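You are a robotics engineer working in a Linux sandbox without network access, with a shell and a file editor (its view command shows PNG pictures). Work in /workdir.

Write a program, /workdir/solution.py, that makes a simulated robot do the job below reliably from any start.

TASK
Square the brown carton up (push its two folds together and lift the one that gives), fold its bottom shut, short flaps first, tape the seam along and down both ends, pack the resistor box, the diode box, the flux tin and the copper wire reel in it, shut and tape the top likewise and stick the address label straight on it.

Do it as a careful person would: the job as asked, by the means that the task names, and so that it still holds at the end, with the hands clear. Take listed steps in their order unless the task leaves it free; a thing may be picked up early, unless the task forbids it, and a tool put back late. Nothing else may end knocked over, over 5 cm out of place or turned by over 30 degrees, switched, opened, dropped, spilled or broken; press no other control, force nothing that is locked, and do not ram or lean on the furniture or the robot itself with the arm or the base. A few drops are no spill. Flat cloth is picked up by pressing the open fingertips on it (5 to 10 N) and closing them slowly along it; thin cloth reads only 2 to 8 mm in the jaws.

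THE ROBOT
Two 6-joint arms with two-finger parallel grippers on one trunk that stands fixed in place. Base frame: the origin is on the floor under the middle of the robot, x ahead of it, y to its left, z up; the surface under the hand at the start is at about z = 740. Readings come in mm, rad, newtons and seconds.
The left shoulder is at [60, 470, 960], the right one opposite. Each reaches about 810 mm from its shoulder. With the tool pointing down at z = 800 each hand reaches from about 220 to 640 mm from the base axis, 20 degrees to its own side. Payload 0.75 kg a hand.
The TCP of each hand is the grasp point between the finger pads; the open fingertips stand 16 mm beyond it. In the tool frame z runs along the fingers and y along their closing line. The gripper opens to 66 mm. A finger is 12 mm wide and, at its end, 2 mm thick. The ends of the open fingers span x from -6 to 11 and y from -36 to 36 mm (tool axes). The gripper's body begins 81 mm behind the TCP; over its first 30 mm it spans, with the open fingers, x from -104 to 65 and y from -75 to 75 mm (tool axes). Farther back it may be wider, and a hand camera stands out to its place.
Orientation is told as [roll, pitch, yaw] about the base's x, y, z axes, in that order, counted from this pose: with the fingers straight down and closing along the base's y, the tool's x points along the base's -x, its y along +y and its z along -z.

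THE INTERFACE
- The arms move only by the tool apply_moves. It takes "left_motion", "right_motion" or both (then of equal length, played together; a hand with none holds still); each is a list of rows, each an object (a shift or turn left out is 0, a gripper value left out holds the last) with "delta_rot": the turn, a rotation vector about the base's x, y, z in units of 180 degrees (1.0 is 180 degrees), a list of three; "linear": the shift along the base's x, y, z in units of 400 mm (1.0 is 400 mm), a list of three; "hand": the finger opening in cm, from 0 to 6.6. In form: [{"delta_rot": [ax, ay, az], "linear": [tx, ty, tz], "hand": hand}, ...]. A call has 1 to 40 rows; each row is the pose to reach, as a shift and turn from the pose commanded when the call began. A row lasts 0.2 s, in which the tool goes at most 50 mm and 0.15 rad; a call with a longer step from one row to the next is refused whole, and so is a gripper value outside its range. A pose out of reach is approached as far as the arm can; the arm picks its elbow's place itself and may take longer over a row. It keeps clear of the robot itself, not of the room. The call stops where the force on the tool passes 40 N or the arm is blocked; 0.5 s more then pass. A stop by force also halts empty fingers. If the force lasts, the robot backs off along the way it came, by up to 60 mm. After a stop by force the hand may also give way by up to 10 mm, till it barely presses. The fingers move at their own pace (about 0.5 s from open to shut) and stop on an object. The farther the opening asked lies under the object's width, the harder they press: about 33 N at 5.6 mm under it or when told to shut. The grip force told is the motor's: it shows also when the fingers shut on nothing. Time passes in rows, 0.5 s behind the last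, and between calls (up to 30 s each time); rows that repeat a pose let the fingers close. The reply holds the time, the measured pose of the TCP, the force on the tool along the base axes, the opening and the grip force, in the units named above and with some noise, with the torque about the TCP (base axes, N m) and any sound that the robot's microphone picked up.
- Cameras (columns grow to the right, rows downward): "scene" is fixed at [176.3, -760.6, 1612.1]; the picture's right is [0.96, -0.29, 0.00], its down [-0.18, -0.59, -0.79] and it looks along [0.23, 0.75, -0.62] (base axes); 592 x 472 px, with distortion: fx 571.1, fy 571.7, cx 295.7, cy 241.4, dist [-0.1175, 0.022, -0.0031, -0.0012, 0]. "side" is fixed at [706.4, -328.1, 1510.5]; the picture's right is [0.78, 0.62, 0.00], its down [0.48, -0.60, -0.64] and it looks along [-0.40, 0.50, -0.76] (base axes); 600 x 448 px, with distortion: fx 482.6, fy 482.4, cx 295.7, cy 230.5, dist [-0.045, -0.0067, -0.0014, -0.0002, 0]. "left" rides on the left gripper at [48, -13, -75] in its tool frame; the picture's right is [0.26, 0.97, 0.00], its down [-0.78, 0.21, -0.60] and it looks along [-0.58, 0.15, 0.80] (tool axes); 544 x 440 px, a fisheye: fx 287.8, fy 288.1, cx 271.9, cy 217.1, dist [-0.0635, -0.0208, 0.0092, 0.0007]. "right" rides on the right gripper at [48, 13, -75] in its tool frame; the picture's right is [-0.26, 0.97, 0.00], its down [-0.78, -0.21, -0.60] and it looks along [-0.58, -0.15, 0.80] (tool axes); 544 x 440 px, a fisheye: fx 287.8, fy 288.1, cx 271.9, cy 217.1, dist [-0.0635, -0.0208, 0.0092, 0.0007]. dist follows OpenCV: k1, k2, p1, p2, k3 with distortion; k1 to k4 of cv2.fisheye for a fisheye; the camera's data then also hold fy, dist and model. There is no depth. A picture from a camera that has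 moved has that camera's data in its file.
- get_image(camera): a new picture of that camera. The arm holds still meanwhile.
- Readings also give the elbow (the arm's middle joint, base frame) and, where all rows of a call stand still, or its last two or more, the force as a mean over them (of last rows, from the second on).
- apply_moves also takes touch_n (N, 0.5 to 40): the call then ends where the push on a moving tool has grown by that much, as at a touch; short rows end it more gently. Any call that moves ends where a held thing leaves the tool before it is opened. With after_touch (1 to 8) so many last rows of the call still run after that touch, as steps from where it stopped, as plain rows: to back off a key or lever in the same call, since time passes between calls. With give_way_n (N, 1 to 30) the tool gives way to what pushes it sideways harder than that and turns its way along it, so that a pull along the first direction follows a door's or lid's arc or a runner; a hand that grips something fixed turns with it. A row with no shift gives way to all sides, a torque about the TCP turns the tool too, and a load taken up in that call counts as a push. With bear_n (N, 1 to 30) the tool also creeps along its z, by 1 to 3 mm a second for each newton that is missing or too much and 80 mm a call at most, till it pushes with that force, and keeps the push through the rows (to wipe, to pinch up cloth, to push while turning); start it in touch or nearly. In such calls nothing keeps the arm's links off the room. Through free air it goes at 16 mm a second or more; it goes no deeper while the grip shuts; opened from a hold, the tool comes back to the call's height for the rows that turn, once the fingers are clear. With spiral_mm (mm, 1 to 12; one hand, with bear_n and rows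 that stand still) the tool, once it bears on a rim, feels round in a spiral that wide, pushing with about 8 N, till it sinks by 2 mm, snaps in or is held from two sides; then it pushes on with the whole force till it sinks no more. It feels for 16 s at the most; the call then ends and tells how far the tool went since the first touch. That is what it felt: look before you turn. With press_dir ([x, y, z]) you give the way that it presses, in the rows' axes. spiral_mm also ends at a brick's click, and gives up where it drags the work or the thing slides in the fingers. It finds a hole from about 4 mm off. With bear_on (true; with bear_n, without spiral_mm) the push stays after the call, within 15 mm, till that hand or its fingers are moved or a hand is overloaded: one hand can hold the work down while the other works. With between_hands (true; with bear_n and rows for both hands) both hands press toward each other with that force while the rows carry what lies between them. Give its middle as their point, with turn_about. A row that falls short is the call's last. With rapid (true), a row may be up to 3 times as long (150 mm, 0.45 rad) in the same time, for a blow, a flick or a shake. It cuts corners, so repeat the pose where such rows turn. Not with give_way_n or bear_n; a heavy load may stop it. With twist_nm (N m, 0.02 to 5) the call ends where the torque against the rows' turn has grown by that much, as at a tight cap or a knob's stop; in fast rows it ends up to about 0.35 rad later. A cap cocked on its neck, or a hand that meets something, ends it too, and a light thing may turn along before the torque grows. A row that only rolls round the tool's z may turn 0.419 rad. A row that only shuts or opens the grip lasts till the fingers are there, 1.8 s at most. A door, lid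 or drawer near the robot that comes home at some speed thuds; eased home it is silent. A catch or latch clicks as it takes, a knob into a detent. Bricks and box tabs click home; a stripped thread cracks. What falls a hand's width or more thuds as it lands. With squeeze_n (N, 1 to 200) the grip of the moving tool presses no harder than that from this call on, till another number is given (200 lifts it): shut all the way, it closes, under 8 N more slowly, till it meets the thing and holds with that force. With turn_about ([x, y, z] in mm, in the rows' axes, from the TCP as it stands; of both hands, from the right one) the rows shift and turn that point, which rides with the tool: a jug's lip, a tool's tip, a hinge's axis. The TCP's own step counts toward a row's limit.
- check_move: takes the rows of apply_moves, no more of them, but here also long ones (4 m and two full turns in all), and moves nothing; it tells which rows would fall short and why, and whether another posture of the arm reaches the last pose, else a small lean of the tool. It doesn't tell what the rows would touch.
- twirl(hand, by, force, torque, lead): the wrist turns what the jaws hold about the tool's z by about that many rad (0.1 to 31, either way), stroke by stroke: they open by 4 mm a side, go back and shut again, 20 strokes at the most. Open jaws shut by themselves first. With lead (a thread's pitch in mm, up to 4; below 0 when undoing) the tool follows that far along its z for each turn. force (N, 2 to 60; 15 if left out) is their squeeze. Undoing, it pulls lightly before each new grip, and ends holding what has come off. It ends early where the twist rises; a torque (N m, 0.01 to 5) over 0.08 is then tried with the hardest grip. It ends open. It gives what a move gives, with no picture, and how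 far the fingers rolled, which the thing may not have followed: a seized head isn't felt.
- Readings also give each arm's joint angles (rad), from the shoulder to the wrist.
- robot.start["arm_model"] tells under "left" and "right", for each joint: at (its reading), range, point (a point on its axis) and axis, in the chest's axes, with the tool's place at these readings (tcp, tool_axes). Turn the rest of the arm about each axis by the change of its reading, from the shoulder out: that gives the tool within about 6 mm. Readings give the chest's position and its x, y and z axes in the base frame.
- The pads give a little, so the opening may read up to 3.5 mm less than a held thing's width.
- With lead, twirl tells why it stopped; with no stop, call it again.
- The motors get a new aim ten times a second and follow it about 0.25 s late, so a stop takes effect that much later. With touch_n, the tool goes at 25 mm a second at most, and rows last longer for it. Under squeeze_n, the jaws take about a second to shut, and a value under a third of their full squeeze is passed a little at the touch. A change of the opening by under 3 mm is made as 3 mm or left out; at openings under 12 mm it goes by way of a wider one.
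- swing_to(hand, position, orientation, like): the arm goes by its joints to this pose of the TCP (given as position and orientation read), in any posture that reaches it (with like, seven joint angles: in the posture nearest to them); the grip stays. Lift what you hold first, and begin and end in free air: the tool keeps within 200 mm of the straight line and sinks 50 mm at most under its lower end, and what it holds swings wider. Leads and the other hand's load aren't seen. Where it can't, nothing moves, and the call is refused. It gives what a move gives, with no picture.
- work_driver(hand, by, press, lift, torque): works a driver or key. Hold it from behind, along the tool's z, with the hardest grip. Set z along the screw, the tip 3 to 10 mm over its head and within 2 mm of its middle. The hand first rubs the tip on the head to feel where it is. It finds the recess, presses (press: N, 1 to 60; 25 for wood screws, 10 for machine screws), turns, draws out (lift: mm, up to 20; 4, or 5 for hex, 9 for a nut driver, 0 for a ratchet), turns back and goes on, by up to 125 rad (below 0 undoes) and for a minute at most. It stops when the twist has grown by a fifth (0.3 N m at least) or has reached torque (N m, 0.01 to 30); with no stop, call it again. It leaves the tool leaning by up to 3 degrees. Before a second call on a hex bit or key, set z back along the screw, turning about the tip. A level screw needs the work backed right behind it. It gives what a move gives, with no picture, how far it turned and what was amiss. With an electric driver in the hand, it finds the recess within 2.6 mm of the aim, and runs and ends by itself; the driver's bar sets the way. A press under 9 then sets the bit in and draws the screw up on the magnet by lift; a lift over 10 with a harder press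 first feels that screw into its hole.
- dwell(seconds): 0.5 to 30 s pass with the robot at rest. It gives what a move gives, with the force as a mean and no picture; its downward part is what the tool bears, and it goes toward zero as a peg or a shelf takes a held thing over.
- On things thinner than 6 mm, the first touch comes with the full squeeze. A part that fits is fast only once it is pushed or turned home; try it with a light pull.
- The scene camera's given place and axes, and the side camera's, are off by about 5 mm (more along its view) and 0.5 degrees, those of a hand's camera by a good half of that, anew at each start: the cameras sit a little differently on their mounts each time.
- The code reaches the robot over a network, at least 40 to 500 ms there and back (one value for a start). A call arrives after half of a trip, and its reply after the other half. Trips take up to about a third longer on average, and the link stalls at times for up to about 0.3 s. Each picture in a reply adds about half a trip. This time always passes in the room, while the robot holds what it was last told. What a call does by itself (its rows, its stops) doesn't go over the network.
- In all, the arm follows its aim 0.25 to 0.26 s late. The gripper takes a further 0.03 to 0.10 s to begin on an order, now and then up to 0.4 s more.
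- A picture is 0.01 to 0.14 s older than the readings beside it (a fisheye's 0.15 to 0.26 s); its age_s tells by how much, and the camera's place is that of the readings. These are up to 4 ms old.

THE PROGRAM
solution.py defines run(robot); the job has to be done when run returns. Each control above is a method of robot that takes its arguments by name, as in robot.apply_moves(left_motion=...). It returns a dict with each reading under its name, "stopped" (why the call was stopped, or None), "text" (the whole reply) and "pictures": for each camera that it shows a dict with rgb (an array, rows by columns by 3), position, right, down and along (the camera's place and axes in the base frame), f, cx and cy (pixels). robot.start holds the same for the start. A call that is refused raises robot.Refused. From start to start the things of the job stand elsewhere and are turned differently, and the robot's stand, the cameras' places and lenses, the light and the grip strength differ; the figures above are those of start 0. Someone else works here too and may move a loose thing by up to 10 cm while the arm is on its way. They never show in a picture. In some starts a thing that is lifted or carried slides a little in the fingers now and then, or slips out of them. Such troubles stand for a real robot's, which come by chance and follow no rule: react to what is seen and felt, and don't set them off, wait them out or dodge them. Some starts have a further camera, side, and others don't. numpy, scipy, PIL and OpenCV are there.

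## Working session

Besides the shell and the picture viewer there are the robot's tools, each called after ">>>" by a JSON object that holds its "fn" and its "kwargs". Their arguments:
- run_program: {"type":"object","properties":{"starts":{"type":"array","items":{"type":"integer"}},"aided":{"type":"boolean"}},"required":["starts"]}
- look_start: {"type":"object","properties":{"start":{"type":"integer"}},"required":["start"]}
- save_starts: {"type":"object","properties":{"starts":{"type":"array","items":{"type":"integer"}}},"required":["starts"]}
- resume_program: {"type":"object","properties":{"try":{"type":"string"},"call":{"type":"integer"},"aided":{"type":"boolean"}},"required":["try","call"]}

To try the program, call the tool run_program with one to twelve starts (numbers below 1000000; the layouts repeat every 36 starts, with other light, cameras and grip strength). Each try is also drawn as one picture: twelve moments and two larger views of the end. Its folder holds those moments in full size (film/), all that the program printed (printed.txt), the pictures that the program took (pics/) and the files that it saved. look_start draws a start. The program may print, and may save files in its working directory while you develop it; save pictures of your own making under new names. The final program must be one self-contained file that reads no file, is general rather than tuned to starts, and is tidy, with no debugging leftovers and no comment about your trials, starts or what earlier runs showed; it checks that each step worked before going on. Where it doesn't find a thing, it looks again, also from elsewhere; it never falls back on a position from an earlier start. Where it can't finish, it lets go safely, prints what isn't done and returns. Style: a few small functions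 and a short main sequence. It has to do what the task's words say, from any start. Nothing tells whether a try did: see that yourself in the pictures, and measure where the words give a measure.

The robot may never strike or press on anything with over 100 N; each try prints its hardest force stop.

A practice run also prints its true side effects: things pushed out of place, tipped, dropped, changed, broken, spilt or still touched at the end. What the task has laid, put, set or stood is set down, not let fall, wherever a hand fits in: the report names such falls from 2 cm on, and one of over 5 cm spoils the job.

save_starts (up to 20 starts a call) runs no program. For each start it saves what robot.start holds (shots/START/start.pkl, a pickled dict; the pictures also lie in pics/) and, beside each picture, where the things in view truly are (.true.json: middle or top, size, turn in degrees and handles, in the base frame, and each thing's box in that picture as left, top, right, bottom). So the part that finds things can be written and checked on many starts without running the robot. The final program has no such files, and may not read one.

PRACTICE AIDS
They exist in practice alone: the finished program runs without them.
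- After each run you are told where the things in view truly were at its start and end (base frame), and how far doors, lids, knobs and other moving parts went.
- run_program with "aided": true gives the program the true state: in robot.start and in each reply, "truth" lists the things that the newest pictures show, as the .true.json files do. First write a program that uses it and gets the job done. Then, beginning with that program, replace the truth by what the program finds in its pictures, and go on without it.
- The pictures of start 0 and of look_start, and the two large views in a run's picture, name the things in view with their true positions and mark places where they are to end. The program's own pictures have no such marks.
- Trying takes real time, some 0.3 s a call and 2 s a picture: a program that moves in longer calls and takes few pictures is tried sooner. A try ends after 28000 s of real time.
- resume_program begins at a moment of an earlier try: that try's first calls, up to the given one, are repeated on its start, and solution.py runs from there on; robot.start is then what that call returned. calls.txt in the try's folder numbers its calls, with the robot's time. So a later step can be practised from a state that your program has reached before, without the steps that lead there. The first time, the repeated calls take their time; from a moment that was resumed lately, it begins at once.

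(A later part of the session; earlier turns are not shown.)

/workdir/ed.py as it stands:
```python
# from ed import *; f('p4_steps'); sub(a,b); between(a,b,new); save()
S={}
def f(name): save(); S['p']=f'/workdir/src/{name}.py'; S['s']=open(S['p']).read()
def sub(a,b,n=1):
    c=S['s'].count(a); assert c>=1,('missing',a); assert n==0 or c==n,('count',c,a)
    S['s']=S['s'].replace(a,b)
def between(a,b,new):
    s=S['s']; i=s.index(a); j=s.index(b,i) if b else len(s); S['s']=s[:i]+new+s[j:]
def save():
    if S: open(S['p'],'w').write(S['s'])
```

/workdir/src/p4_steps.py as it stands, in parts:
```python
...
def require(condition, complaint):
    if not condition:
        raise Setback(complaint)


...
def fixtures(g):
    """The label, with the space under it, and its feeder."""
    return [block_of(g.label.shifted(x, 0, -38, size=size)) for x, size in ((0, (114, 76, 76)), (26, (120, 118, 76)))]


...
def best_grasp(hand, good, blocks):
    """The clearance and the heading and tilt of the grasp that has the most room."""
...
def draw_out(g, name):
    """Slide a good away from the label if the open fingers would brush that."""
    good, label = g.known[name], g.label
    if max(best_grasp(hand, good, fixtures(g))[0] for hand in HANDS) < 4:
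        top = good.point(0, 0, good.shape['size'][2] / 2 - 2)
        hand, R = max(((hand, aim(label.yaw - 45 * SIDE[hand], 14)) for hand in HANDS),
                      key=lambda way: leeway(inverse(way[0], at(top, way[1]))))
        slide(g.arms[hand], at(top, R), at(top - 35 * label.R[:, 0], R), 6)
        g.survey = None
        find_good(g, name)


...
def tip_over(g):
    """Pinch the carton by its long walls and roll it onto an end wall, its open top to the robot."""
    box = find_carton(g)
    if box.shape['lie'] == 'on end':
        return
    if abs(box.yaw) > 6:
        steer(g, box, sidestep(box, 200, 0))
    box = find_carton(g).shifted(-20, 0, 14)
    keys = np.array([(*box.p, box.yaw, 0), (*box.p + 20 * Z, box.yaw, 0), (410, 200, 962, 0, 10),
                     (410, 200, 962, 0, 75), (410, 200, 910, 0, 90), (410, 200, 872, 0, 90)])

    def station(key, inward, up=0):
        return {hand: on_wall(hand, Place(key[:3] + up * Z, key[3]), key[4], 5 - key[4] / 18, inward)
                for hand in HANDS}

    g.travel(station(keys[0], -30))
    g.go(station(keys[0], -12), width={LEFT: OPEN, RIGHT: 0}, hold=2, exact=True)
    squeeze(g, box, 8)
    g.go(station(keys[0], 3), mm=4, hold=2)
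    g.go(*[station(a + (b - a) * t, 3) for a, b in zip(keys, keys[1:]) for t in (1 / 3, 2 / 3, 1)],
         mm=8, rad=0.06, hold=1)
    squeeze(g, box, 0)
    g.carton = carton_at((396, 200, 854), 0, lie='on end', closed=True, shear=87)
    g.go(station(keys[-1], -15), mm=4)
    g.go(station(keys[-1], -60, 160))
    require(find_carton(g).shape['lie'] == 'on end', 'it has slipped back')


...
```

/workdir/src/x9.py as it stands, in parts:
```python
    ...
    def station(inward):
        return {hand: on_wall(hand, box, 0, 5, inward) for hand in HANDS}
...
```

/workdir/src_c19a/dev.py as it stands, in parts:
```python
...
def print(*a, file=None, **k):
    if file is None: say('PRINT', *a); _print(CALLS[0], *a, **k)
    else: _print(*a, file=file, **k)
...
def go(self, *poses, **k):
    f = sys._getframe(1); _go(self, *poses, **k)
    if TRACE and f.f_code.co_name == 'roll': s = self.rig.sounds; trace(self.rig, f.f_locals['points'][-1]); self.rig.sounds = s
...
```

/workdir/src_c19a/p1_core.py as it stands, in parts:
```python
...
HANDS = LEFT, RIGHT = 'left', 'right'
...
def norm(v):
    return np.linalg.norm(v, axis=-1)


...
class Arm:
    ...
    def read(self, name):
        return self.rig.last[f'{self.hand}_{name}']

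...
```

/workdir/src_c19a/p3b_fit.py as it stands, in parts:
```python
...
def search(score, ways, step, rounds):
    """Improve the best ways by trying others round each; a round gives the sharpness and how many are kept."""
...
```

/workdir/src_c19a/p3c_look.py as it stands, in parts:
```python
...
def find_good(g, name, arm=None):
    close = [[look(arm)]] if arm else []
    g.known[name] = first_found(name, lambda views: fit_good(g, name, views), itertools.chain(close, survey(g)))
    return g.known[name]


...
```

```bash
cd /workdir && sed -n 668,971p src/p4_steps.py; cat src/p3c_look.py
```

```text
# Each good's place along the carton, out of the short flaps' sweep, and the long wall that it goes to.
SLOTS = dict(zip(GOODS, ((-34, -1), (34, -1), (-40, 1), (27, 1))))


def pack(g, name):
    (length, width, height), (x, side), box = GOODS[name], SLOTS[name], find_carton(g)
    pick(g, g.left, name)
    g.left.rise(955)
    tip = x, side * (76 - length / 2 + (length - width) / 3), 748 + height - 14 - box.p[2]
    set_down(g.left, box.pose(tip, turn(Y, -10 * np.sign(x)) @ aim(90 * side - 12 * (side > 0), 20)), 190)
    expect(g)


@step('pack the goods', tries=6)
def pack_goods(g):
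    def room(name):
        return min(best_grasp(LEFT, g.known[name], obstacles(g, name))[0], 2)

    find_label(g)
    while unpacked(g):
        find_goods(g)
        name = max(g.known, key=room)
        if room(name) < 0:
            park(g, name, (390, 10))
        pack(g, name)


def pack_all(g):
    splay(g)
    haul(g, 285, 5)
    pack_goods(g)
    haul(g, 184, 30)


# ---------------------------------------------------------------- taping

def hold_down(g, box):
    """Press both long flaps shut with the right hand's open fingertips."""
    pose = box.pose((-20, 0, 55), aim(25, 45), vec(7, 0, 16))
    g.travel({RIGHT: raised(pose, 80)}, 65)
    g.right.go(raised(pose, 55), exact=True)
    g.right.go(raised(pose, 2), mm=8)
    g.right.go(raised(pose, -3), push=(0, 0, -14), hold=3)
    g.holding.add(RIGHT)
    expect(g, left=90, right=90)


def gun_arc(gun):
    """The poses that raise the gun on its nose. If it lies on its face, the hand is spun round."""
    face = gun.shape['face']
    return [gun.pose(vec(138, -19 * face, -29) + turn(Y, slope) @ (-226, 0, 37),
                     aim(0, np.interp(slope, (10, 50), (0, 20)), 90 - 90 * face), np.zeros(3))
            for slope in (0, 10, 20, 30, 40, 50, 60, 68)]


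def round_gun(g):
    """What stands round the gun: the wall that it lay along, the leaning cards and the carton."""
    return [(g.gun_home.p + 190 * Y, np.eye(3), vec(900, 100, 900)), CARDS] + g.blocks


def room_to_raise(g, gun):
    arc = gun_arc(gun)
    q = [inverse(LEFT, pose) for pose in arc]
    room = clearance(np.vstack([hand_balls(pose, 45) for pose in arc]), round_gun(g))
    return min(room, 300 * min(map(leeway, q)), 300 * (3 - np.ptp(q, axis=0).max()))


def roomy_spot(g, gun):
    """The place nearby where the gun, turned as it is, would lie free and could be raised."""
    def merit_of(spot):
        points = spot.p + GUN_BODY[:, :3] * (1, spot.shape['face'], 1) @ spot.R.T
        free = clearance(np.c_[points, GUN_BODY[:, 3]], round_gun(g))
        return min(room_to_raise(g, spot), free + 10, points[:, 0].min() - 270, 25) - norm(spot.p - gun.p) / 20

    return max((Place((x, y, gun.p[2]), gun.yaw, face=gun.shape['face'] or 1)
                for x in range(380, 640, 15) for y in range(340, 580, 15)), key=merit_of)


def gun_move(g, gun, lower):
    """Where to touch a gun that has fallen badly, the way to go from there and how hard to press."""
    if gun.shape['face']:
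        return gun.point(39, 0, 25), roomy_spot(g, gun).p - gun.p, 8
    outward = gun.R[:, 1] * np.sign(gun.R[:, 1] @ (gun.p - (500, 430, 0)))
    beside = gun.point(39, 0, 4 - lower) + 68 * outward
    if clearance(np.r_[beside, 30][None], round_gun(g)) > 0:
        return beside, 70 * Z - 100 * outward, 0
    return gun.point(39, 0, 52), -60 * outward, 8


def reach_gun(g):
    """Find the gun. If it has fallen badly, slide it out by the top of its roll or push it off its edge."""
    def room(R):
        poses = at(start, R), at(start + way, R), at(start + 105 * Z, R)
        roll = [] if force else [(gun.point(39, 0, 0), gun.R, vec(55, 30, 60))]
        return min(clearance(hand_balls(poses[0], 20), roll), *(300 * leeway(inverse(LEFT, pose)) for pose in poses),
                   clearance(np.vstack([hand_balls(pose, 20) for pose in poses]), round_gun(g)))

    for lower in (0, 12) * 5:
        gun = find_gun(g)
        if gun.shape['face'] and room_to_raise(g, gun) > 6:
            return gun
        start, way, force = gun_move(g, gun, lower)
        R = max((aim(heading, tilt) for heading in range(-120, 61, 30) for tilt in (-25, 10, 25)), key=room)
        slide(g.left, at(start, R), at(start + way, R), force)
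        g.gun = Place(gun.p + way * (1, 1, 0), gun.yaw)
    raise Unfinished('pick the fallen tape gun up')


def take_gun(g):
    """Grip the handle, raise the gun on its nose and let it swing in the jaws till it hangs down."""
    arm, ((p, R), *arc) = g.left, gun_arc(reach_gun(g))
    g.travel({LEFT: (p + (0, -20, 168), R)}, 45)
    arm.go(raised((p, R), 29), exact=True)
    arm.go((p, R), mm=10, exact=True)
    arm.grip(0)
    require(17 < arm.width() < 27, 'the handle is not in the fingers')
    arm.weight = 3
    arm.go(*arc, mm=15)
    arm.weight, g.grip = 4.5, hanging(88)
    turning = joint_path([inverse(LEFT, raised(arc[-1], 50)), inverse(LEFT, (vec(480, 500, 1100), aim(-15, 20)))], 0.3)
    arm.go(raised(arc[-1], 50), *[forward(LEFT, q) for q in turning], (vec(440, 400, 1190), aim(-55, 35)), mm=20)
    tilt = 56
    for _ in range(4):
        arm.go((vec(440, 400, 1200), aim(-55, tilt)), mm=20, hold=2)
        arm.go((vec(470, 380, 1190), aim(-63, tilt - 24)), mm=20, exact=True)
        angle = find_gun_in_hand(g)[0]
        if angle > 118:
            return
        tilt += min(123 - angle, 12)
    raise Setback('the tape gun does not swing round')


def put_gun_back(g):
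    """Set the gun on its nose and lay it down where it was first taken from."""
    arm, home = g.left, g.gun_home
    if g.grip is None or arm.width() < 15:
        g.grip = None
        return
    with contextlib.suppress(Setback):
        arm.rise(1000, g.grip[1])
    g.gun = home
    arm.go((vec(440, 400, 1190), aim(-45, g.grip[0] - 87)), mm=20)
    with contextlib.suppress(Setback):
        find_gun_in_hand(g)
    angle, roller = g.grip
    reach, steep = gun_axes(angle).T @ (roller - TIP), max(76, angle - 47)

    def pose(slope, up=0):
        tip = vec(160, -51, up - 29) + turn(Y, slope) @ (vec(-11, 0, 29) - reach)
        return home.pose(np.maximum(tip, (-200, -200, -20)), aim(0, (angle - steep) * min(1, slope / 60)))

    arm.go(pose(steep, 100), pose(steep, 25), mm=20, exact=True)
    arm.weight = 1
    arm.go(pose(steep, -4), mm=6, hold=2)
    arm.go(*[pose(slope, -4 * (slope > 40)) for slope in (70, 60, 50, 35, 20, 10, 0)], mm=8, hold=1)
    arm.weight, g.grip = 0, None
    arm.grip(45)
    arm.shift(0, -10, 150)


def is_home(g):
    with contextlib.suppress(Setback):
        gun, home = find_gun(g), g.gun_home
        return gun.shape == home.shape and norm(gun.p - home.p) < 30 and abs(gun.yaw - home.yaw) < 18
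    return False


@step('put the tape gun back')
def return_gun(g):
    put_gun_back(g)
    if not is_home(g):
        take_gun(g)
        put_gun_back(g)
        require(is_home(g), 'it is not where it was')


def roll_tape(g, box):
    """One pass: up the far wall, along the seam and down the near wall, then cut."""
    arm, top = g.left, box.shifted(z=55)

    def pose(x, z, lean, y=0):
        """The roller's place from the middle of the top, and the gun's lean."""
        angle, roller = g.grip
        return top.pose((x, y, z), turn(Y, lean) @ np.array([-Z, X, -Y]).T @ gun_axes(angle).T, roller)

    def roll(*points, **options):
        g.sounds = ''
        arm.go(*[pose(*point) for point in points], **options)
        return g.sounds.count('rip')

    def roll_wall(end, lean, heights, rips):
        """Press harder each time till the tape is heard; the gun yields, so the roller runs 20 mm lower than told."""
        for depth in (44, 54, 64):
            rips -= roll(*[(end * (125 - depth), z + 20, lean) for z in heights], mm=3.5, hold=2)
            if rips <= 0:
                return

    arm.lever = g.grip[1]
    roll((145, 20, 17, 100), (140, -35, 17, 45), (135, -50, 17), mm=20, exact=True)
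    find_gun_in_hand(g)
    roll((120, -52, 17), mm=5)
    roll_wall(1, 17, (-58, -58, -58, -8), 3)
    roll((90, 30, 15), (84, 31, 14), (74, 18, 14), mm=3.5, hold=1)
    laid = roll((72, 9, 14), push=(0, 0, -10), mm=4, hold=3) + roll((30, 9, 10), mm=5, hold=1)
    require(laid >= 2, 'the tape does not catch')
    side = top.pose((-20, -60, 0), aim(55, 48))
    g.right.shift(z=25, push=(0, 0, 0))
    g.right.go(raised(side, 25), width=20, exact=True)
    g.right.go(raised(side, 2), mm=6)
    g.right.go(raised(side, -3), push=(0, 0, -16), hold=3)
    roll((-40, 9, -5), (-112, 9, -18), mm=5, hold=1)
    roll((-122, 16, -30), (-138, 8, -56), push=(0, 0, 0), mm=5, hold=1)
    roll((-138, -5, -56), exact=True)
    find_gun_in_hand(g)
    roll((-120, -5, -56), mm=4)
    roll_wall(-1, -56, (-14, -14, -14, -56), 1)
    roll((-105, -48, -38), mm=4, rad=0.04, hold=2)
    roll((-150, -45, -38), mm=5, hold=1)
    roll((-160, 35, -33), mm=8)
    roll((-140, 85, -20, 40), mm=15)
    arm.lever = TIP


@step('tape the seam', tries=5)
def tape(g):
    if g.carton.shape['left'] == 90 and not len(untaped(g)):
        return
    line_up(g)
    hold_down(g, g.carton)
    box = find_carton(g)
    take_gun(g)
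    roll_tape(g, box)
    g.right.shift(0, -30, 60, push=(0, 0, 0))
    g.holding.clear()
    g.right.travel(REST[RIGHT])
    try:
        return_gun(g)
    except Unfinished as what:
        print(f'Not done: {what}.')
    expect(g)
    require(not len(untaped(g)), 'the tape does not cover the seam and both ends')


def shut(g):
    fold_shorts(g)
    fold_longs(g)
    tape(g)


# ---------------------------------------------------------------- the label

def label_pose(label, back=0, x=0, z=0):
    """The right hand's flat pinch on the free end of a label, at a slant to its length."""
    slant, tilt = label.shape['slant'], np.interp(z, (70, 100), (20, 10))
    return label.pose((x - 42 - back * cos(slant), -15 - back * sin(slant), z), turn(Y, tilt) @ aim(slant, 90, -90))


def pinch_label(g, label):
    """Shut the fingers on the label, nearer to its end if they have caught the feeder's edge too."""
    for x in (0, -5, -10):
        g.right.go(label_pose(label, 0, x), mm=5, exact=True)
        g.right.grip(0)
        if g.right.width() < 3.5:
            return label.shifted(x)
        g.right.grip(24)
    raise Setback('the fingers shut on the feeder')


def take_label(g, label):
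    g.travel({})
    g.right.swing(label_pose(label, 64, 0, 120), -1)
    g.right.go(label_pose(label, 53, 0, 15), width=24, exact=True)
    g.right.go(label_pose(label, 31, 0, 3), mm=6, exact=True)
    label = pinch_label(g, label)
    g.right.go(*[label_pose(label, 0, x, z) for x, z in ((-5, 8), (-12, 25), (-25, 50), (-40, 90), (-40, 130))], mm=6)


def lay_label(g, spot):
    """Lower the label till its far end sticks, hold that down, let go and press the near end."""
    def finger(x, z):
        return spot.pose((x, 0, z), aim(-80, 10))

    g.right.go(label_pose(spot, 0, 12, 95), label_pose(spot, 0, 12, 70), exact=True)
    g.right.go(*[label_pose(spot, 0, x, z) for x, z in ((12, 55), (8, 40), (4, 25), (1, 12), (0, 8))], mm=4, hold=1)
    g.left.travel(finger(25, 100), 40)
    g.left.go(finger(25, 25), exact=True)
    g.left.go(finger(25, -2), push=(0, 0, -8), mm=5, hold=3)
    g.right.grip(12)
    g.right.go(label_pose(spot, 39, 0, 8), mm=4)
    g.right.go(label_pose(spot, 108, 0, 60), label_pose(spot, 135, 0, 140))
    g.left.go(finger(25, 15), finger(-35, 15), push=(0, 0, 0))
    g.left.go(finger(-35, -2), push=(0, 0, -8), mm=5, hold=3)
    g.left.go(finger(-35, 100), push=(0, 0, 0))
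    g.right.swing(REST[RIGHT], 1)


@step('stick the label on')
def stick_label(g):
    box, label = find_carton(g), find_label(g)
    slant = min(45, np.interp(label.p[1], (-40, 40), (17, 45)) - label.yaw)
    take_label(g, label.shifted(slant=slant))
    lay_label(g, box.shifted(0, -32, 54, slant=slant))
    if abs(find_stuck_label(g).yaw - box.yaw) > 8:
        raise Unfinished('stick the label on straight')


# ---------------------------------------------------------------- looking for things

CAMERA, CLEAR_SIGHT = vec(48, 0, -75), turn(Y, -14) @ Z


def viewpoint(arm, point, distance, heading, tilt):
    """A free pose, near the one wished for, whose camera has the point clear of the fingers."""
    room = arm.gauge()

    def pose(way):
        return at(point, aim(heading + way[0], tilt + way[1]), CAMERA + (distance + way[2]) * CLEAR_SIGHT)

    ways = itertools.product((0, -15, 15, -30, 30), (0, -10, 10, 20), (0, 50))
    return pose(max(ways, key=lambda way: min(room(inverse(arm.hand, pose(way))), 35) - norm(way) / 8))


def look(arm):
    return prepare(photograph(arm), arm.blind, arm.table)


def looks(g, sights):
    """Pictures of the free hands from their sights, and then from elsewhere, as long as asked for."""
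    for shift in (0, 30, -30):
        hands = [hand for hand in sights if hand not in g.holding]
        for hand in hands:
            point, distance, heading, tilt = sights[hand]
            pose = viewpoint(g.arms[hand], point, distance + abs(shift), heading + shift, tilt)
            g.arms[hand].travel(pose, OPEN)
        yield [look(g.arms[hand]) for hand in hands]


def first_found(name, fit, attempts):
    for views in attempts:
        place = fit(views)
        if place is not None:
            return place
    raise Setback(f'the {name} is not to be seen')


def survey(g):
    """Looks at the right part of the table; the last one serves as long as nothing is touched."""
    if g.survey:
        yield g.survey
    for g.survey in looks(g, {LEFT: (vec(480, 130, TABLE), 430, -50, 10), RIGHT: (vec(410, -20, TABLE), 380, 45, 0)}):
        yield g.survey


def find_good(g, name, arm=None):
    close = [[look(arm)]] if arm else []
    g.known[name] = first_found(name, lambda views: fit_good(g, name, views), itertools.chain(close, survey(g)))
    return g.known[name]


def find_goods(g):
    for name in g.known:
        find_good(g, name)


def unpacked(g):
    """Strike off the goods that are seen in the carton, and return the rest."""
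    views = next(looks(g, {LEFT: (find_carton(g).point(0, 0, -20), 260, -40, 0)}))
    g.known = {name: good for name, good in g.known.items() if not fit_packed(g, name, views)}
    return g.known


def find_label(g):
    """Look toward the label, and once more if it was not in the middle of the picture."""
    for _ in range(2):
        point = g.label.p if g.label else vec(555, 0, TABLE + 75)
        g.label = first_found('label', lambda views: fit_label(g, views), looks(g, {RIGHT: (point, 300, 45, 20)}))
        if norm(g.label.p - point) < 25:
            break
    return g.label


def find_stuck_label(g):
    sights = {LEFT: (g.carton.point(0, -30, 55), 270, -50, 0)}
    return first_found('label', lambda views: fit_stuck(g, views), looks(g, sights))


def find_gun(g):
    near = g.gun.p if g.gun else vec(450, 560, 770)
    asides = (-45, -30, 0), (100, -70, 0), (20, -170, 0)
    attempts = (looks(g, {LEFT: (near + aside, 330, 15, 5)}) for aside in asides)
    g.gun = first_found('tape gun', lambda views: fit_gun(g, views), itertools.chain.from_iterable(attempts))
    return g.gun


def find_gun_in_hand(g):
    views = (prepare(photograph(g.left), g.left.blind & False, g.left.table) for _ in range(2))
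    g.grip = first_found('tape gun', lambda view: fit_grip(g, view), views)
    return g.grip


def find_carton(g):
    """Refine the carton as it is expected, unless it was seen and not touched since."""
    if g.carton is None or g.carton is not g.seen:
        point = block_of(g.carton)[0] if g.carton else vec(450, 280, TABLE)
        flat = g.carton is None or g.carton.shape['shear'] < 10
        sights = {LEFT: (point, 430, -75, 5 if flat else 25), RIGHT: (point, 450 if flat else 400, 60, 32)}
        enough = (views for views in itertools.accumulate(looks(g, sights)) if len(views) > 1)
        g.carton = g.seen = first_found('carton', lambda views: fit_carton(g, views), enough)
    return g.carton


def untaped(g):
    """The spots of the seam, from the far wall to the near one, that no picture shows tape on."""
    box, bare = find_carton(g), np.ones(len(SEAM), bool)
    sights = {LEFT: (box.point(90, 0, 40), 270, box.yaw - 150, 25), RIGHT: (box.point(-90, 0, 40), 330, 45, 35)}
    for views in itertools.islice(looks(g, sights), 2):
        bare &= ~tape_seen(box, views)
        if not bare.any():
            break
    return np.flatnonzero(bare)
```

```bash
cd /workdir && grep -E "label|draw_out|good diode" runs/127_start4053/dev.txt | awk '$1<=160' | cut -c1-200; ls runs/127_start4053/pics | awk -F_ '{print $1}' | uniq | tr '\n' ' ' | cut -c1-600; sed -n 1,60p q.py
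```

```text
79    . clear_table/find_things/find_label t199 r 489,-64,997 e1,0,-2 F-8,-6,-3 w66  
81 clear_table/find_things/find_label label TRUE 560,-24,815 y-20  GOT 555,-27,815 y-20  q113 0.1s
82    . clear_table/find_things/find_label t203 r 489,-91,993 e1,-1,1 F8,8,2 w66  
84 clear_table/find_things/find_label label TRUE 560,-24,815 y-20  GOT 554,-26,815 y-19  q101 0.1s
90 clear_table/find_things/find_good good diode box TRUE 466,-55,754 y100  GOT 461,-57,754 y100  q0,111 2.3s
90 clear_table/park/find_goods/find_good good diode box TRUE 466,-55,754 y100  GOT 461,-57,754 y100  q0,111 2.4s
115 clear_table/park/find_goods/find_good good diode box TRUE 466,-55,754 y100  GOT 461,-57,754 y101  q0,110 2.6s
116    . clear_table/park/draw_out/slide t287 l 331,430,1077 e-1,0,3 F4,-1,3 w66  
117    . clear_table/park/draw_out/slide t289 r 459,-58,869 e2,0,2 F7,8,0 w20  
118    . clear_table/park/draw_out/slide t291 r 463,-58,789 e-2,1,-3 F2,1,2 w20  
119    . clear_table/park/draw_out/slide t293 r 462,-58,784 e-1,1,2 F2,1,2 w20  
120    . clear_table/park/draw_out/slide t294 r 460,-58,782 e1,1,4 F3,4,-3 w20  
121    . clear_table/park/draw_out/slide t296 r 460,-55,789 e1,-2,-3 F1,1,-3 w20  
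122    . clear_table/park/draw_out/slide t297 r 462,-57,790 e-1,0,-4 F-5,-4,0 w20  
123    . clear_table/park/draw_out/slide t299 r 463,-55,785 e-2,-2,-8 F2,1,3 w20  
124    . clear_table/park/draw_out/slide t300 r 462,-57,784 e0,0,-3 F2,2,-1 w20  
125    . clear_table/park/draw_out/slide t302 r 418,-48,767 e9,2,13 F6,7,-3 w20  
126    . clear_table/park/draw_out/slide t304 r 430,-45,879 e-2,-1,1 F0,0,-4 w20  
127    . clear_table/park/draw_out/find_good t307 l 407,218,1052 e1,-2,-1 F-6,4,-3 w66  
128    . clear_table/park/draw_out/find_good t309 r 379,-52,1020 e0,1,-2 F-7,-9,-4 w66  
132 clear_table/park/draw_out/find_good good diode box TRUE 463,-54,754 y100  GOT 458,-56,754 y100  q0,108 2.5s
136 clear_table/park/pick/find_good good diode box TRUE 463,-54,754 y100  GOT 457,-56,754 y100  q158 1.4s
151 clear_table/park/find_goods/find_good good diode box TRUE 463,-54,754 y100  GOT 458,-56,754 y100  q0,111 2.3s
152    . clear_table/park/draw_out/slide t359 l 331,427,1079 e-2,3,1 F4,0,3 w66  
153    . clear_table/park/draw_out/slide t362 r 458,-55,869 e-1,-1,2 F6,8,-1 w20  
154    . clear_table/park/draw_out/slide t364 r 457,-58,787 e1,2,-1 F0,2,2 w20  
155    . clear_table/park/draw_out/slide t365 r 458,-58,783 e0,1,3 F-6,-6,2 w20  
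156    . clear_table/park/draw_out/slide t367 r 460,-57,786 e-2,0,0 F-1,-1,-2 w20  
157    . clear_table/park/draw_out/slide t368 r 461,-55,780 e-3,-1,-3 F-3,-2,1 w20  
158    . clear_table/park/draw_out/slide t370 r 460,-56,775 e-2,-1,-2 F0,0,2 w20  
159    . clear_table/park/draw_out/slide t371 r 461,-55,772 e-3,-1,-3 F0,0,4 w20  
160    . clear_table/park/draw_out/slide t372 r 461,-55,772 e-3,-1,-4 F-2,-4,10 w20  
000 007 011 015 019 023 027 031 037 041 046 050 054 058 062 066 070 075 079 084 088 094 099 101 105 108 113 115 120 142 144 161 163 168 182 184 201 203 207 232 235 239 260 262 266 268 282 284 324 326 327 328 342 345 354 357 372 375 385 388 406 408 428 430 443 445 455 459 462 463 464 475 480 486 505 518 520 532 536 538 542 544 555 558 571 573 
from off import *
import json
def loader(d):
    def load(n):
        j=json.load(open(d+n+'.json')); v=View.__new__(View); v.hand=n.split('_')[1]
        v.rgb=cv2.imread(d+n+'.png')[...,::-1].copy(); v.focal=vec(j['f'],j['fy']); v.centre=vec(j['cx'],j['cy']); v.lens=vec(*j['dist'])
        v.p=vec(*j['position']); v.R=np.transpose([j[k] for k in('right','down','along')]); v.tool=(v.p,v.R); return v
    return load
```

```bash
cd /workdir && cp -r src src_c20a && python3 - <<'E'
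from ed import *
f('p4_steps')
sub("""    g.go(station(keys[0], 3), mm=4, hold=2)
    g.go(*[station(a + (b - a) * t, 3) for a, b in zip(keys, keys[1:]) for t in (1 / 3, 2 / 3, 1)],
""","""    for inward in (-3, -1, 1, 3):
        g.go(station(keys[0], inward), mm=4, hold=2)
        if norm(g.right.read('ft_force')) > 24:
            break
    g.go(*[station(a + (b - a) * t, inward) for a, b in zip(keys, keys[1:]) for t in (1 / 3, 2 / 3, 1)],
""")
sub("""        g.survey = None
        find_good(g, name)
""","""        g.survey = None
        require(norm(find_good(g, name).p - good.p) > 10, 'it does not slide')
""")
save()
E
python3 mk.py resume='127_start4056:8,127_start4064:8,127_start4053:8' stop=10; grep -c "draw_out/slide" runs/1*/dev.txt | grep -v ":0" | tr '\n' ' '; for f in $(grep -l "draw_out/slide" runs/1*/dev.txt); do echo $f; grep -B14 "draw_out/find_good good" $f | grep -E "good " | cut -c1-130 | tail -2; done 2>/dev/null | head -50
```

```text
resume 127_start4056 call 483
resume 127_start4064 call 376
resume 127_start4053 call 490
runs/107_start24/dev.txt:8 runs/107_start28/dev.txt:7 runs/107_start31/dev.txt:7 runs/108_start15/dev.txt:9 runs/108_start29/dev.txt:10 runs/108_start31/dev.txt:9 runs/108_start44/dev.txt:11 runs/108_start49/dev.txt:6 runs/108_start57/dev.txt:7 runs/110_start1011/dev.txt:7 runs/117_start2001/dev.txt:8 runs/117_start2004/dev.txt:7 runs/117_start2008/dev.txt:8 runs/117_start2011/dev.txt:6 runs/118_start2015/dev.txt:7 runs/118_start2019/dev.txt:8 runs/119_start2008/dev.txt:9 runs/119_start2019/dev.txt:10 runs/119_start3001/dev.txt:9 runs/119_start3002/dev.txt:11 runs/119_start3003/dev.txt:12 runs/119_start3004/dev.txt:10 runs/119_start3005/dev.txt:13 runs/121_start2019/dev.txt:11 runs/121_start3009/dev.txt:10 runs/121_start3012/dev.txt:11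 runs/121_start3016/dev.txt:12 runs/121_start3017/dev.txt:10 runs/127_start4053/dev.txt:22 runs/127_start4056/dev.txt:10 runs/127_start4063/dev.txt:10 runs/107_start24/dev.txt
122    . clear_table/park/draw_out/find_good t262 r 379,-53,1019 e0,2,-1 F-6,-8,-5 w66  
126 clear_table/park/draw_out/find_good good diode box TRUE 434,34,754 y-85  GOT 431,39,754 y-84  q104,108 3.2s
runs/107_start28/dev.txt
125    . clear_table/park/draw_out/find_good t312 r 379,-50,1017 e0,-1,0 F-1,-1,-3 w66  
129 clear_table/park/draw_out/find_good good diode box TRUE 412,12,754 y-106  GOT 410,7,754 y-108  q114,121 3.0s
runs/107_start31/dev.txt
122    . clear_table/park/draw_out/find_good t254 r 378,-51,1020 e1,0,-2 F-6,-8,-4 w66  
126 clear_table/park/draw_out/find_good good diode box TRUE 325,69,754 y-95  GOT 328,68,754 y-95  q113,129 3.3s
runs/108_start15/dev.txt
101    . clear_table/park/draw_out/find_good t236 r 379,-51,1018 e0,0,0 F-8,-8,-4 w66  
105 clear_table/park/draw_out/find_good good diode box TRUE 362,-7,754 y-89  GOT 365,-8,754 y-89  q94,130 3.2s
runs/108_start29/dev.txt
560    . pack_all/pack_goods/park/draw_out/find_good t1165 r 379,-51,1017 e0,0,1 F1,0,-2 w66  
564 pack_all/pack_goods/park/draw_out/find_good good resistor box TRUE 485,-43,755 y-31  GOT 486,-45,755 y-31  q54,120 3.1s
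runs/108_start31/dev.txt
131    . clear_table/park/draw_out/find_good t260 r 378,-51,1019 e1,0,-2 F-6,-8,-4 w66  
135 clear_table/park/draw_out/find_good good diode box TRUE 379,43,754 y-89  GOT 381,42,754 y-90  q113,129 2.9s
runs/108_start44/dev.txt
571    . pack_all/pack_goods/park/draw_out/find_good t1119 r 379,-52,1018 e0,1,-1 F-6,-10,-4 w66  
575 pack_all/pack_goods/park/draw_out/find_good good resistor box TRUE 617,68,755 y-55  GOT 611,63,755 y-55  q126,101 2.9s
runs/108_start49/dev.txt
98    . clear_table/park/draw_out/find_good t224 r 378,-53,1019 e1,2,-2 F-6,-9,-5 w66  
102 clear_table/park/draw_out/find_good good diode box TRUE 416,26,754 y63  GOT 415,23,754 y63  q94,92 3.2s
runs/108_start57/dev.txt
122    . clear_table/park/draw_out/find_good t273 r 379,-51,1018 e0,0,-1 F-7,-9,-4 w66  
126 clear_table/park/draw_out/find_good good diode box TRUE 434,-40,754 y101  GOT 430,-41,754 y100  q0,129 3.3s
runs/110_start1011/dev.txt
124    . clear_table/park/draw_out/find_good t273 r 379,-53,1019 e0,2,-1 F-6,-8,-4 w66  
128 clear_table/park/draw_out/find_good good diode box TRUE 444,11,754 y-110  GOT 442,15,754 y-109  q2,127 3.4s
runs/117_start2001/dev.txt
125    . clear_table/park/draw_out/find_good t275 r 378,-52,1019 e1,1,-1 F-7,-9,-4 w66  
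129 clear_table/park/draw_out/find_good good diode box TRUE 436,-42,754 y100  GOT 432,-43,754 y100  q54,129 2.5s
runs/117_start2004/dev.txt
123    . clear_table/park/draw_out/find_good t286 r 379,-51,1019 e0,0,-1 F-6,-8,-4 w66  
127 clear_table/park/draw_out/find_good good diode box TRUE 433,32,754 y-86  GOT 430,35,754 y-85  q64,125 2.4s
runs/117_start2008/dev.txt
134    . clear_table/park/draw_out/find_good t301 r 379,-50,1019 e0,-1,-1 F-7,-9,-5 w66  
138 clear_table/park/draw_out/find_good good diode box TRUE 413,8,754 y-106  GOT 412,1,754 y-108  q117,128 2.5s
runs/117_start2011/dev.txt
123    . clear_table/park/draw_out/find_good t252 r 379,-51,1019 e0,0,-1 F-6,-10,-5 w66  
127 clear_table/park/draw_out/find_good good diode box TRUE 376,44,754 y-89  GOT 379,45,754 y-90  q119,120 2.2s
runs/118_start2015/dev.txt
694    . pack_all/pack_goods/park/draw_out/find_good t1488 r 379,-51,1019 e0,0,-1 F-7,-10,-5 w66  
698 pack_all/pack_goods/park/draw_out/find_good good diode box TRUE 407,24,754 y-82  GOT 413,21,754 y-82  q79,121 2.4s
runs/118_start2019/dev.txt
125    . clear_table/park/draw_out/find_good t263 r 380,-51,1020 e-1,0,-2 F-6,-9,-4 w66  
129 clear_table/park/draw_out/find_good good diode box TRUE 445,12,754 y-110  GOT 443,14,754 y-110  q31,130 4.0s
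runs/119_start2008/dev.txt
148    . clear_table/park/draw_out/find_good t350 r 379,-49,1020 e0,-2,-2 F1,0,-2 w66  
```

```bash
cd /workdir && python3 - <<'E'
import glob,re,numpy as np
o=[]
for f in sorted(glob.glob('runs/1*/dev.txt')):
    last={}
    for l in open(f):
        m=re.search(r'^\d+ (\S+) good (.+?) TRUE (\S+).* GOT (-?\d+),(-?\d+),',l)
        if not m: continue
        p=np.array([int(m[4]),int(m[5])])
        if 'draw_out' in m[1]: o.append((int(np.hypot(*(p-last[m[2]]))),f.split('/')[1]))
        last[m[2]]=p
print(sorted(o)[:8],[a for a,_ in sorted(o)])
E
```

```text
[(2, '108_start44'), (3, '127_start4053'), (25, '117_start2008'), (32, '108_start49'), (32, '117_start2001'), (33, '107_start24'), (33, '108_start29'), (33, '108_start31')] [2, 3, 25, 32, 32, 33, 33, 33, 34, 34, 34, 34, 34, 34, 34, 34, 35, 35, 36, 36, 36, 37, 37, 37, 38, 38, 38, 38, 38, 39, 39, 89]
```

>>> {"fn": "resume_program", "kwargs": {"try": "127_start4056", "call": 483, "aided": true}}

```text
start 4056: the program ran to its end; ended at 1003 s after 54 calls; force stops 0; side effects: none; picture: runs/130_start4056/film.png
truly, at the start (base frame, mm): resistor box middle [359.0, 74.0, 755.0], turned -103.0 degrees; brown carton inside top [445.0, 395.0, 818.0], turned -90.0 degrees; diode box middle [467.0, 33.0, 754.0], turned -85.0 degrees; flux tin middle [447.0, -55.0, 753.0], turned 159.0 degrees; copper wire reel middle [333.0, -67.0, 756.0], turned -12.0 degrees; address label middle [558.0, 74.0, 815.0], turned -93.0 degrees; brown carton left bottom flap middle [405.0, 430.0, 748.0], turned to 0.0 degrees (shut 90.0, open 0.0); brown carton front bottom flap middle [401.0, 395.0, 742.0], turned to 0.0 degrees (shut 90.0, open 0.0); brown carton back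 bottom flap middle [401.0, 245.0, 751.0], turned to 0.0 degrees (shut 90.0, open 0.0); brown carton left wall middle [490.0, 430.0, 748.0], turned to 2.0 degrees (shut 90.0, open 0.0); brown carton right bottom flap middle [405.0, 210.0, 744.0], turned to -0.0 degrees (shut 90.0, open 0.0); brown carton back wall middle [490.0, 245.0, 751.0], turned to 178.0 degrees (shut 90.0, open 0.0); brown carton right wall middle [490.0, 210.0, 744.0], turned to 2.0 degrees (shut 90.0, open 0.0); brown carton left top flap middle [575.0, 430.0, 748.0], turned to 0.0 degrees (shut 90.0, open 0.0); brown carton front top flap middle [579.0, 395.0, 742.0], turned to 0.0 degrees (shut 90.0, open 0.0); red tape gun middle [491.0, 591.0, 769.0], turned 1.0 degrees
truly, at the end (base frame, mm): brown carton middle [428.0, 114.0, 792.0], turned -151.0 degrees; resistor box middle [365.0, -11.0, 755.0], turned 0.0 degrees; diode box middle [461.0, 10.0, 754.0], turned -31.0 degrees; flux tin middle [447.0, -55.0, 753.0], turned 159.0 degrees; copper wire reel middle [333.0, -67.0, 756.0], turned -12.0 degrees; address label middle [558.0, 74.0, 815.0], turned -94.0 degrees; brown carton right top flap middle [291.0, 125.0, 877.0], turned to 0.1 degrees (shut 90.0, open 0.0); brown carton back top flap middle [349.0, 245.0, 881.0], turned to 0.2 degrees (shut 90.0, open 0.0); brown carton front top flap middle [428.0, 114.0, 881.0], turned to 0.3 degrees (shut 90.0, open 0.0); brown carton left top flap middle [486.0, 233.0, 877.0], turned to 0.8 degrees (shut 90.0, open 0.0); brown carton right wall middle [290.0, 126.0, 792.0], turned to 87.4 degrees (shut 90.0, open 0.0); brown carton back wall middle [349.0, 245.0, 792.0], turned to 92.6 degrees (shut 90.0, open 0.0); brown carton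 right bottom flap middle [323.0, 145.0, 748.0], turned to 93.9 degrees (shut 90.0, open 0.0); black banana plug middle [379.0, -142.0, 746.0], turned 90.0 degrees; brown carton left wall middle [486.0, 233.0, 792.0], turned to 87.4 degrees (shut 90.0, open 0.0); green banana plug middle [348.0, -175.0, 746.0], turned 90.0 degrees
truly, parts that move: brown carton left bottom flap turns from 90 (shut) to 0 (open) degrees: 0 at the start, 0 to 97.6 on the way, 94.5 at the end; brown carton front bottom flap turns from 90 (shut) to 0 (open) degrees: 0 at the start, 0 to 90.5 on the way, 90.4 at the end; brown carton back bottom flap turns from 90 (shut) to 0 (open) degrees: 0 at the start, 0 to 90.3 on the way, 90 at the end; brown carton left wall turns from 90 (shut) to 0 (open) degrees: 2 at the start, 2 to 87.4 on the way, 87.4 at the end; brown carton right bottom flap turns from 90 (shut) to 0 (open) degrees: -0 at the start, -0 to 96.9 on the way, 93.9 at the end; brown carton back wall turns from 90 (shut) to 0 (open) degrees: 178 at the start, 92.6 to 178 on the way, 92.6 at the end; brown carton right wall turns from 90 (shut) to 0 (open) degrees: 2 at the start, 2 to 87.4 on the way, 87.4 at the end; brown carton left top flap turns from 90 (shut) to 0 (open) degrees: 0 at the start, -7.7 to 0.8 on the way, 0.8 at the end
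```

```bash
cd /workdir && grep tip_over runs/130_start4056/dev.txt | tail -14 | cut -c1-170; grep -E "draw_out|PRINT" runs/108_start44/dev.txt | cut -c1-170 | tail -14; awk '$1>575 && $1<590' runs/108_start44/dev.txt | cut -c1-170
```

```text
504    . tip_over t939 r 392,90,884 e0,1,-1 F1,1,1 w66  
505    . tip_over t940 l 389,291,885 e0,1,-1 F2,2,1 w66 r 392,109,885 e-1,0,-2 F-4,-5,3 w0  
506    . tip_over t941 l 388,292,883 e1,0,0 F0,0,2 w66 r 390,109,879 e1,0,4 F0,1,1 w0  
507    . tip_over t942 r 391,110,886 e0,-1,-3 F0,-1,-2 w0  
508    . tip_over t943 r 391,111,886 e0,-1,-3 F-5,-4,1 w0  
509    . tip_over t944 l 389,282,884 e0,1,0 F3,11,2 w66 r 386,123,889 e5,-4,-5 F-6,-17,4 w0  
510    . tip_over t946 l 389,282,884 e0,-1,0 F1,17,4 w66 r 387,123,889 e4,-2,-5 F-9,-24,5 w0  
511    . tip_over t954 l 411,278,922 e2,2,-50 F-3,9,1 w66 r 415,119,923 e-2,1,-51 F0,-11,1 w0  
512    . tip_over t957 l 412,279,878 e1,1,-6 F-7,12,14 w64 r 416,120,881 e-3,0,-9 F-5,-17,6 w0  
513    . tip_over t958 l 413,293,872 e0,1,0 F-4,-1,3 w66 r 413,107,873 e0,-1,-1 F4,5,-5 w0  
514    . tip_over t960 l 413,338,1031 e1,1,1 F-1,0,-3 w66 r 412,60,1033 e2,1,-1 F5,5,-2 w0  
515    . tip_over/find_carton t964 l 312,381,1124 e-1,1,2 F0,0,-3 w66  
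516    . tip_over/find_carton t968 r 259,28,1081 e0,0,-1 F0,0,-3 w66  
520 tip_over/find_carton carton TRUE 395,194,854 y-1 lon end s87 c1 n0 f0 r0 l0 t2 GOT 392,199,854 y-0 lon end s86 c1 n0 f0 r0 l0 q84 1.2s
562    . pack_all/pack_goods/park/draw_out/slide t1103 l 584,84,780 e2,-1,7 F3,-2,1 w20  
563    . pack_all/pack_goods/park/draw_out/slide t1104 l 587,83,790 e0,0,-4 F11,-7,-2 w20  
564    . pack_all/pack_goods/park/draw_out/slide t1105 l 586,84,782 e0,0,4 F3,-3,1 w20  
565    . pack_all/pack_goods/park/draw_out/slide t1106 l 589,83,795 e-2,1,-9 F-4,3,-2 w20  
566    . pack_all/pack_goods/park/draw_out/slide t1107 l 587,84,785 e0,-1,1 F-5,3,0 w20  
567    . pack_all/pack_goods/park/draw_out/slide t1110 l 585,87,767 e2,-3,0 F4,-3,16 w20  
568    . pack_all/pack_goods/park/draw_out/slide t1111 l 583,85,767 e-10,-20,1 F0,10,10 w21  
569    . pack_all/pack_goods/park/draw_out/slide t1113 l 567,73,859 e-2,-1,7 F0,0,-3 w20  
570    . pack_all/pack_goods/park/draw_out/find_good t1115 l 410,214,1050 e-2,2,2 F5,-4,2 w66  
571    . pack_all/pack_goods/park/draw_out/find_good t1119 r 379,-52,1018 e0,1,-1 F-6,-10,-4 w66  
575 pack_all/pack_goods/park/draw_out/find_good good resistor box TRUE 617,68,755 y-55  GOT 611,63,755 y-55  q126,101 2.9s
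775 PRINT rips [4, 1, 2, 5, 2, 3]
803 PRINT bare []
832 PRINT DONE t1624
576    . pack_all/pack_goods/park/pick t1128 r 292,-300,1028 e-2,0,2 F2,3,3 w66  
577    . pack_all/pack_goods/park/pick t1131 l 584,103,858 e0,-1,-3 F-6,3,0 w66  
579 pack_all/pack_goods/park/pick/find_good good resistor box TRUE 617,68,755 y-55  GOT 612,67,755 y-56  q128 1.7s
580    . pack_all/pack_goods/park/pick t1135 l 621,53,838 e0,0,-2 F-10,7,0 w66  
581    . pack_all/pack_goods/park/pick/straddle t1136 l 620,52,793 e1,1,-2 F2,-1,1 w66  
582    . pack_all/pack_goods/park/pick/straddle t1137 l 620,53,788 e1,0,3 F0,0,1 w66  
583    . pack_all/pack_goods/park/pick/straddle t1138 l 619,55,788 e1,-2,3 F0,0,-3 w66  
584    . pack_all/pack_goods/park/pick/straddle t1139 l 623,52,795 e-2,1,-4 F-6,2,2 w66  
585    . pack_all/pack_goods/park/pick/straddle t1140 l 622,53,794 e-1,0,-3 F2,-2,2 w66  
586    . pack_all/pack_goods/park/pick/straddle t1141 l 621,54,759 e-1,-1,-3 F-8,4,2 w66  
587    . pack_all/pack_goods/park/pick/straddle t1142 l 622,54,755 e-1,-1,1 F-6,3,2 w66  
588    . pack_all/pack_goods/park/pick t1143 l 623,53,756 e-2,0,0 F0,1,2 w48  
589    . pack_all/pack_goods/park/pick t1145 l 621,52,859 e-1,2,7 F-1,1,-4 w48  
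```

```bash
cd /workdir && python3 - <<'E'
from ed import *
f('p4_steps')
sub("""    good, label = g.known[name], g.label
    if max(best_grasp(hand, good, fixtures(g))[0] for hand in HANDS) < 4:
        top =""","""    for _ in range(2):
        good, label = g.known[name], g.label
        if max(best_grasp(hand, good, fixtures(g))[0] for hand in HANDS) >= 4:
            return
        top =""")
sub("""        require(norm(find_good(g, name).p - good.p) > 10, 'it does not slide')
""","""        if norm(find_good(g, name).p - good.p) > 10:
            return
""")
save()
E
grep -n "def draw_out" -A18 src/p4_steps.py; grep -E "PRINT" runs/127_start40*/dev.txt | cut -c1-220; n=$(grep -n "PRINT move the diode" runs/127_start4063/dev.txt | head -1 | cut -d: -f1); [ -n "$n" ] && sed -n "$((n-14)),${n}p" runs/127_start4063/dev.txt | cut -c1-200
```

```text
116:def draw_out(g, name):
117-    """Slide a good away from the label if the open fingers would brush that."""
118-    for _ in range(2):
119-        good, label = g.known[name], g.label
120-        if max(best_grasp(hand, good, fixtures(g))[0] for hand in HANDS) >= 4:
121-            return
122-        top = good.point(0, 0, good.shape['size'][2] / 2 - 2)
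123-        hand, R = max(((hand, aim(label.yaw - 45 * SIDE[hand], 14)) for hand in HANDS),
124-                      key=lambda way: leeway(inverse(way[0], at(top, way[1]))))
125-        slide(g.arms[hand], at(top, R), at(top - 35 * label.R[:, 0], R), 6)
126-        g.survey = None
127-        if norm(find_good(g, name).p - good.p) > 10:
128-            return
129-
130-
131-def straddle(arm, pose):
132-    """Lower the open fingers round a good. If one comes down on something, try a little to either side."""
133-    aside = 0
134-    for _ in range(3):
runs/127_start4005/dev.txt:372 PRINT tape the seam: the tape gun is not to be seen
runs/127_start4005/dev.txt:405 PRINT bare [16 17 18]
runs/127_start4005/dev.txt:470 PRINT tape the seam: the tape gun is not to be seen
runs/127_start4005/dev.txt:504 PRINT bare [16 17 18]
runs/127_start4005/dev.txt:568 PRINT rips [2, 6, 1, 2, 5, 2, 2]
runs/127_start4005/dev.txt:596 PRINT bare []
runs/127_start4050/dev.txt:335 PRINT rips [4, 1, 2, 5, 2, 3]
runs/127_start4050/dev.txt:363 PRINT bare []
runs/127_start4053/dev.txt:141 PRINT move the diode box out of the way: stopped in row 2 (right hand): the force on the tool passed its limit at 48 N (the readings are from after the stop); the commanded pose is now the 
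runs/127_start4053/dev.txt:459 PRINT rips [4, 1, 3, 5, 2, 2]
runs/127_start4053/dev.txt:490 PRINT bare []
runs/127_start4056/dev.txt:103 PRINT move the resistor box out of the way: a finger comes down on it
runs/127_start4056/dev.txt:373 PRINT tape the seam: stopped in row 5 (left hand): the held thing left the tool; the commanded pose is now the measured one
runs/127_start4056/dev.txt:397 PRINT bare [ 0  1  2  3  4  5  6  8 13 14 15 16 17 18]
runs/127_start4056/dev.txt:454 PRINT rips [3, 1, 2, 5, 2, 2]
runs/127_start4056/dev.txt:483 PRINT bare []
runs/127_start4056/dev.txt:502 PRINT tip the carton over: stopped in row 6 (right hand): the force on the tool passed its limit at 40 N (the readings are from after the stop); the commanded pose is now the measured one
runs/127_start4056/dev.txt:502 PRINT Not done: QUIT stage 8
runs/127_start4063/dev.txt:404 PRINT rips [2, 6, 1, 2, 5, 2, 2]
runs/127_start4063/dev.txt:432 PRINT bare []
runs/127_start4064/dev.txt:345 PRINT rips [3, 1, 2, 5, 2, 3]
runs/127_start4064/dev.txt:376 PRINT bare []
```

```bash
cd /workdir && head -5 runs/126_start4063/calls.txt; grep -n -i "stop" runs/126_start4063/calls.txt | cut -c1-200 | head; ls runs/126_start4063; for r in 125_start4050 125_start4053 126_start4064; do grep -n -i "stop" runs/$r/calls.txt | cut -c1-200 | head -3; done
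```

```text
1 0.8 s swing_to
2 1.6 s swing_to
3 3.7 s apply_moves
4 5.1 s apply_moves
5 6.2 s dwell
calls.txt
film
film.png
pics
printed.txt
solution.py
```

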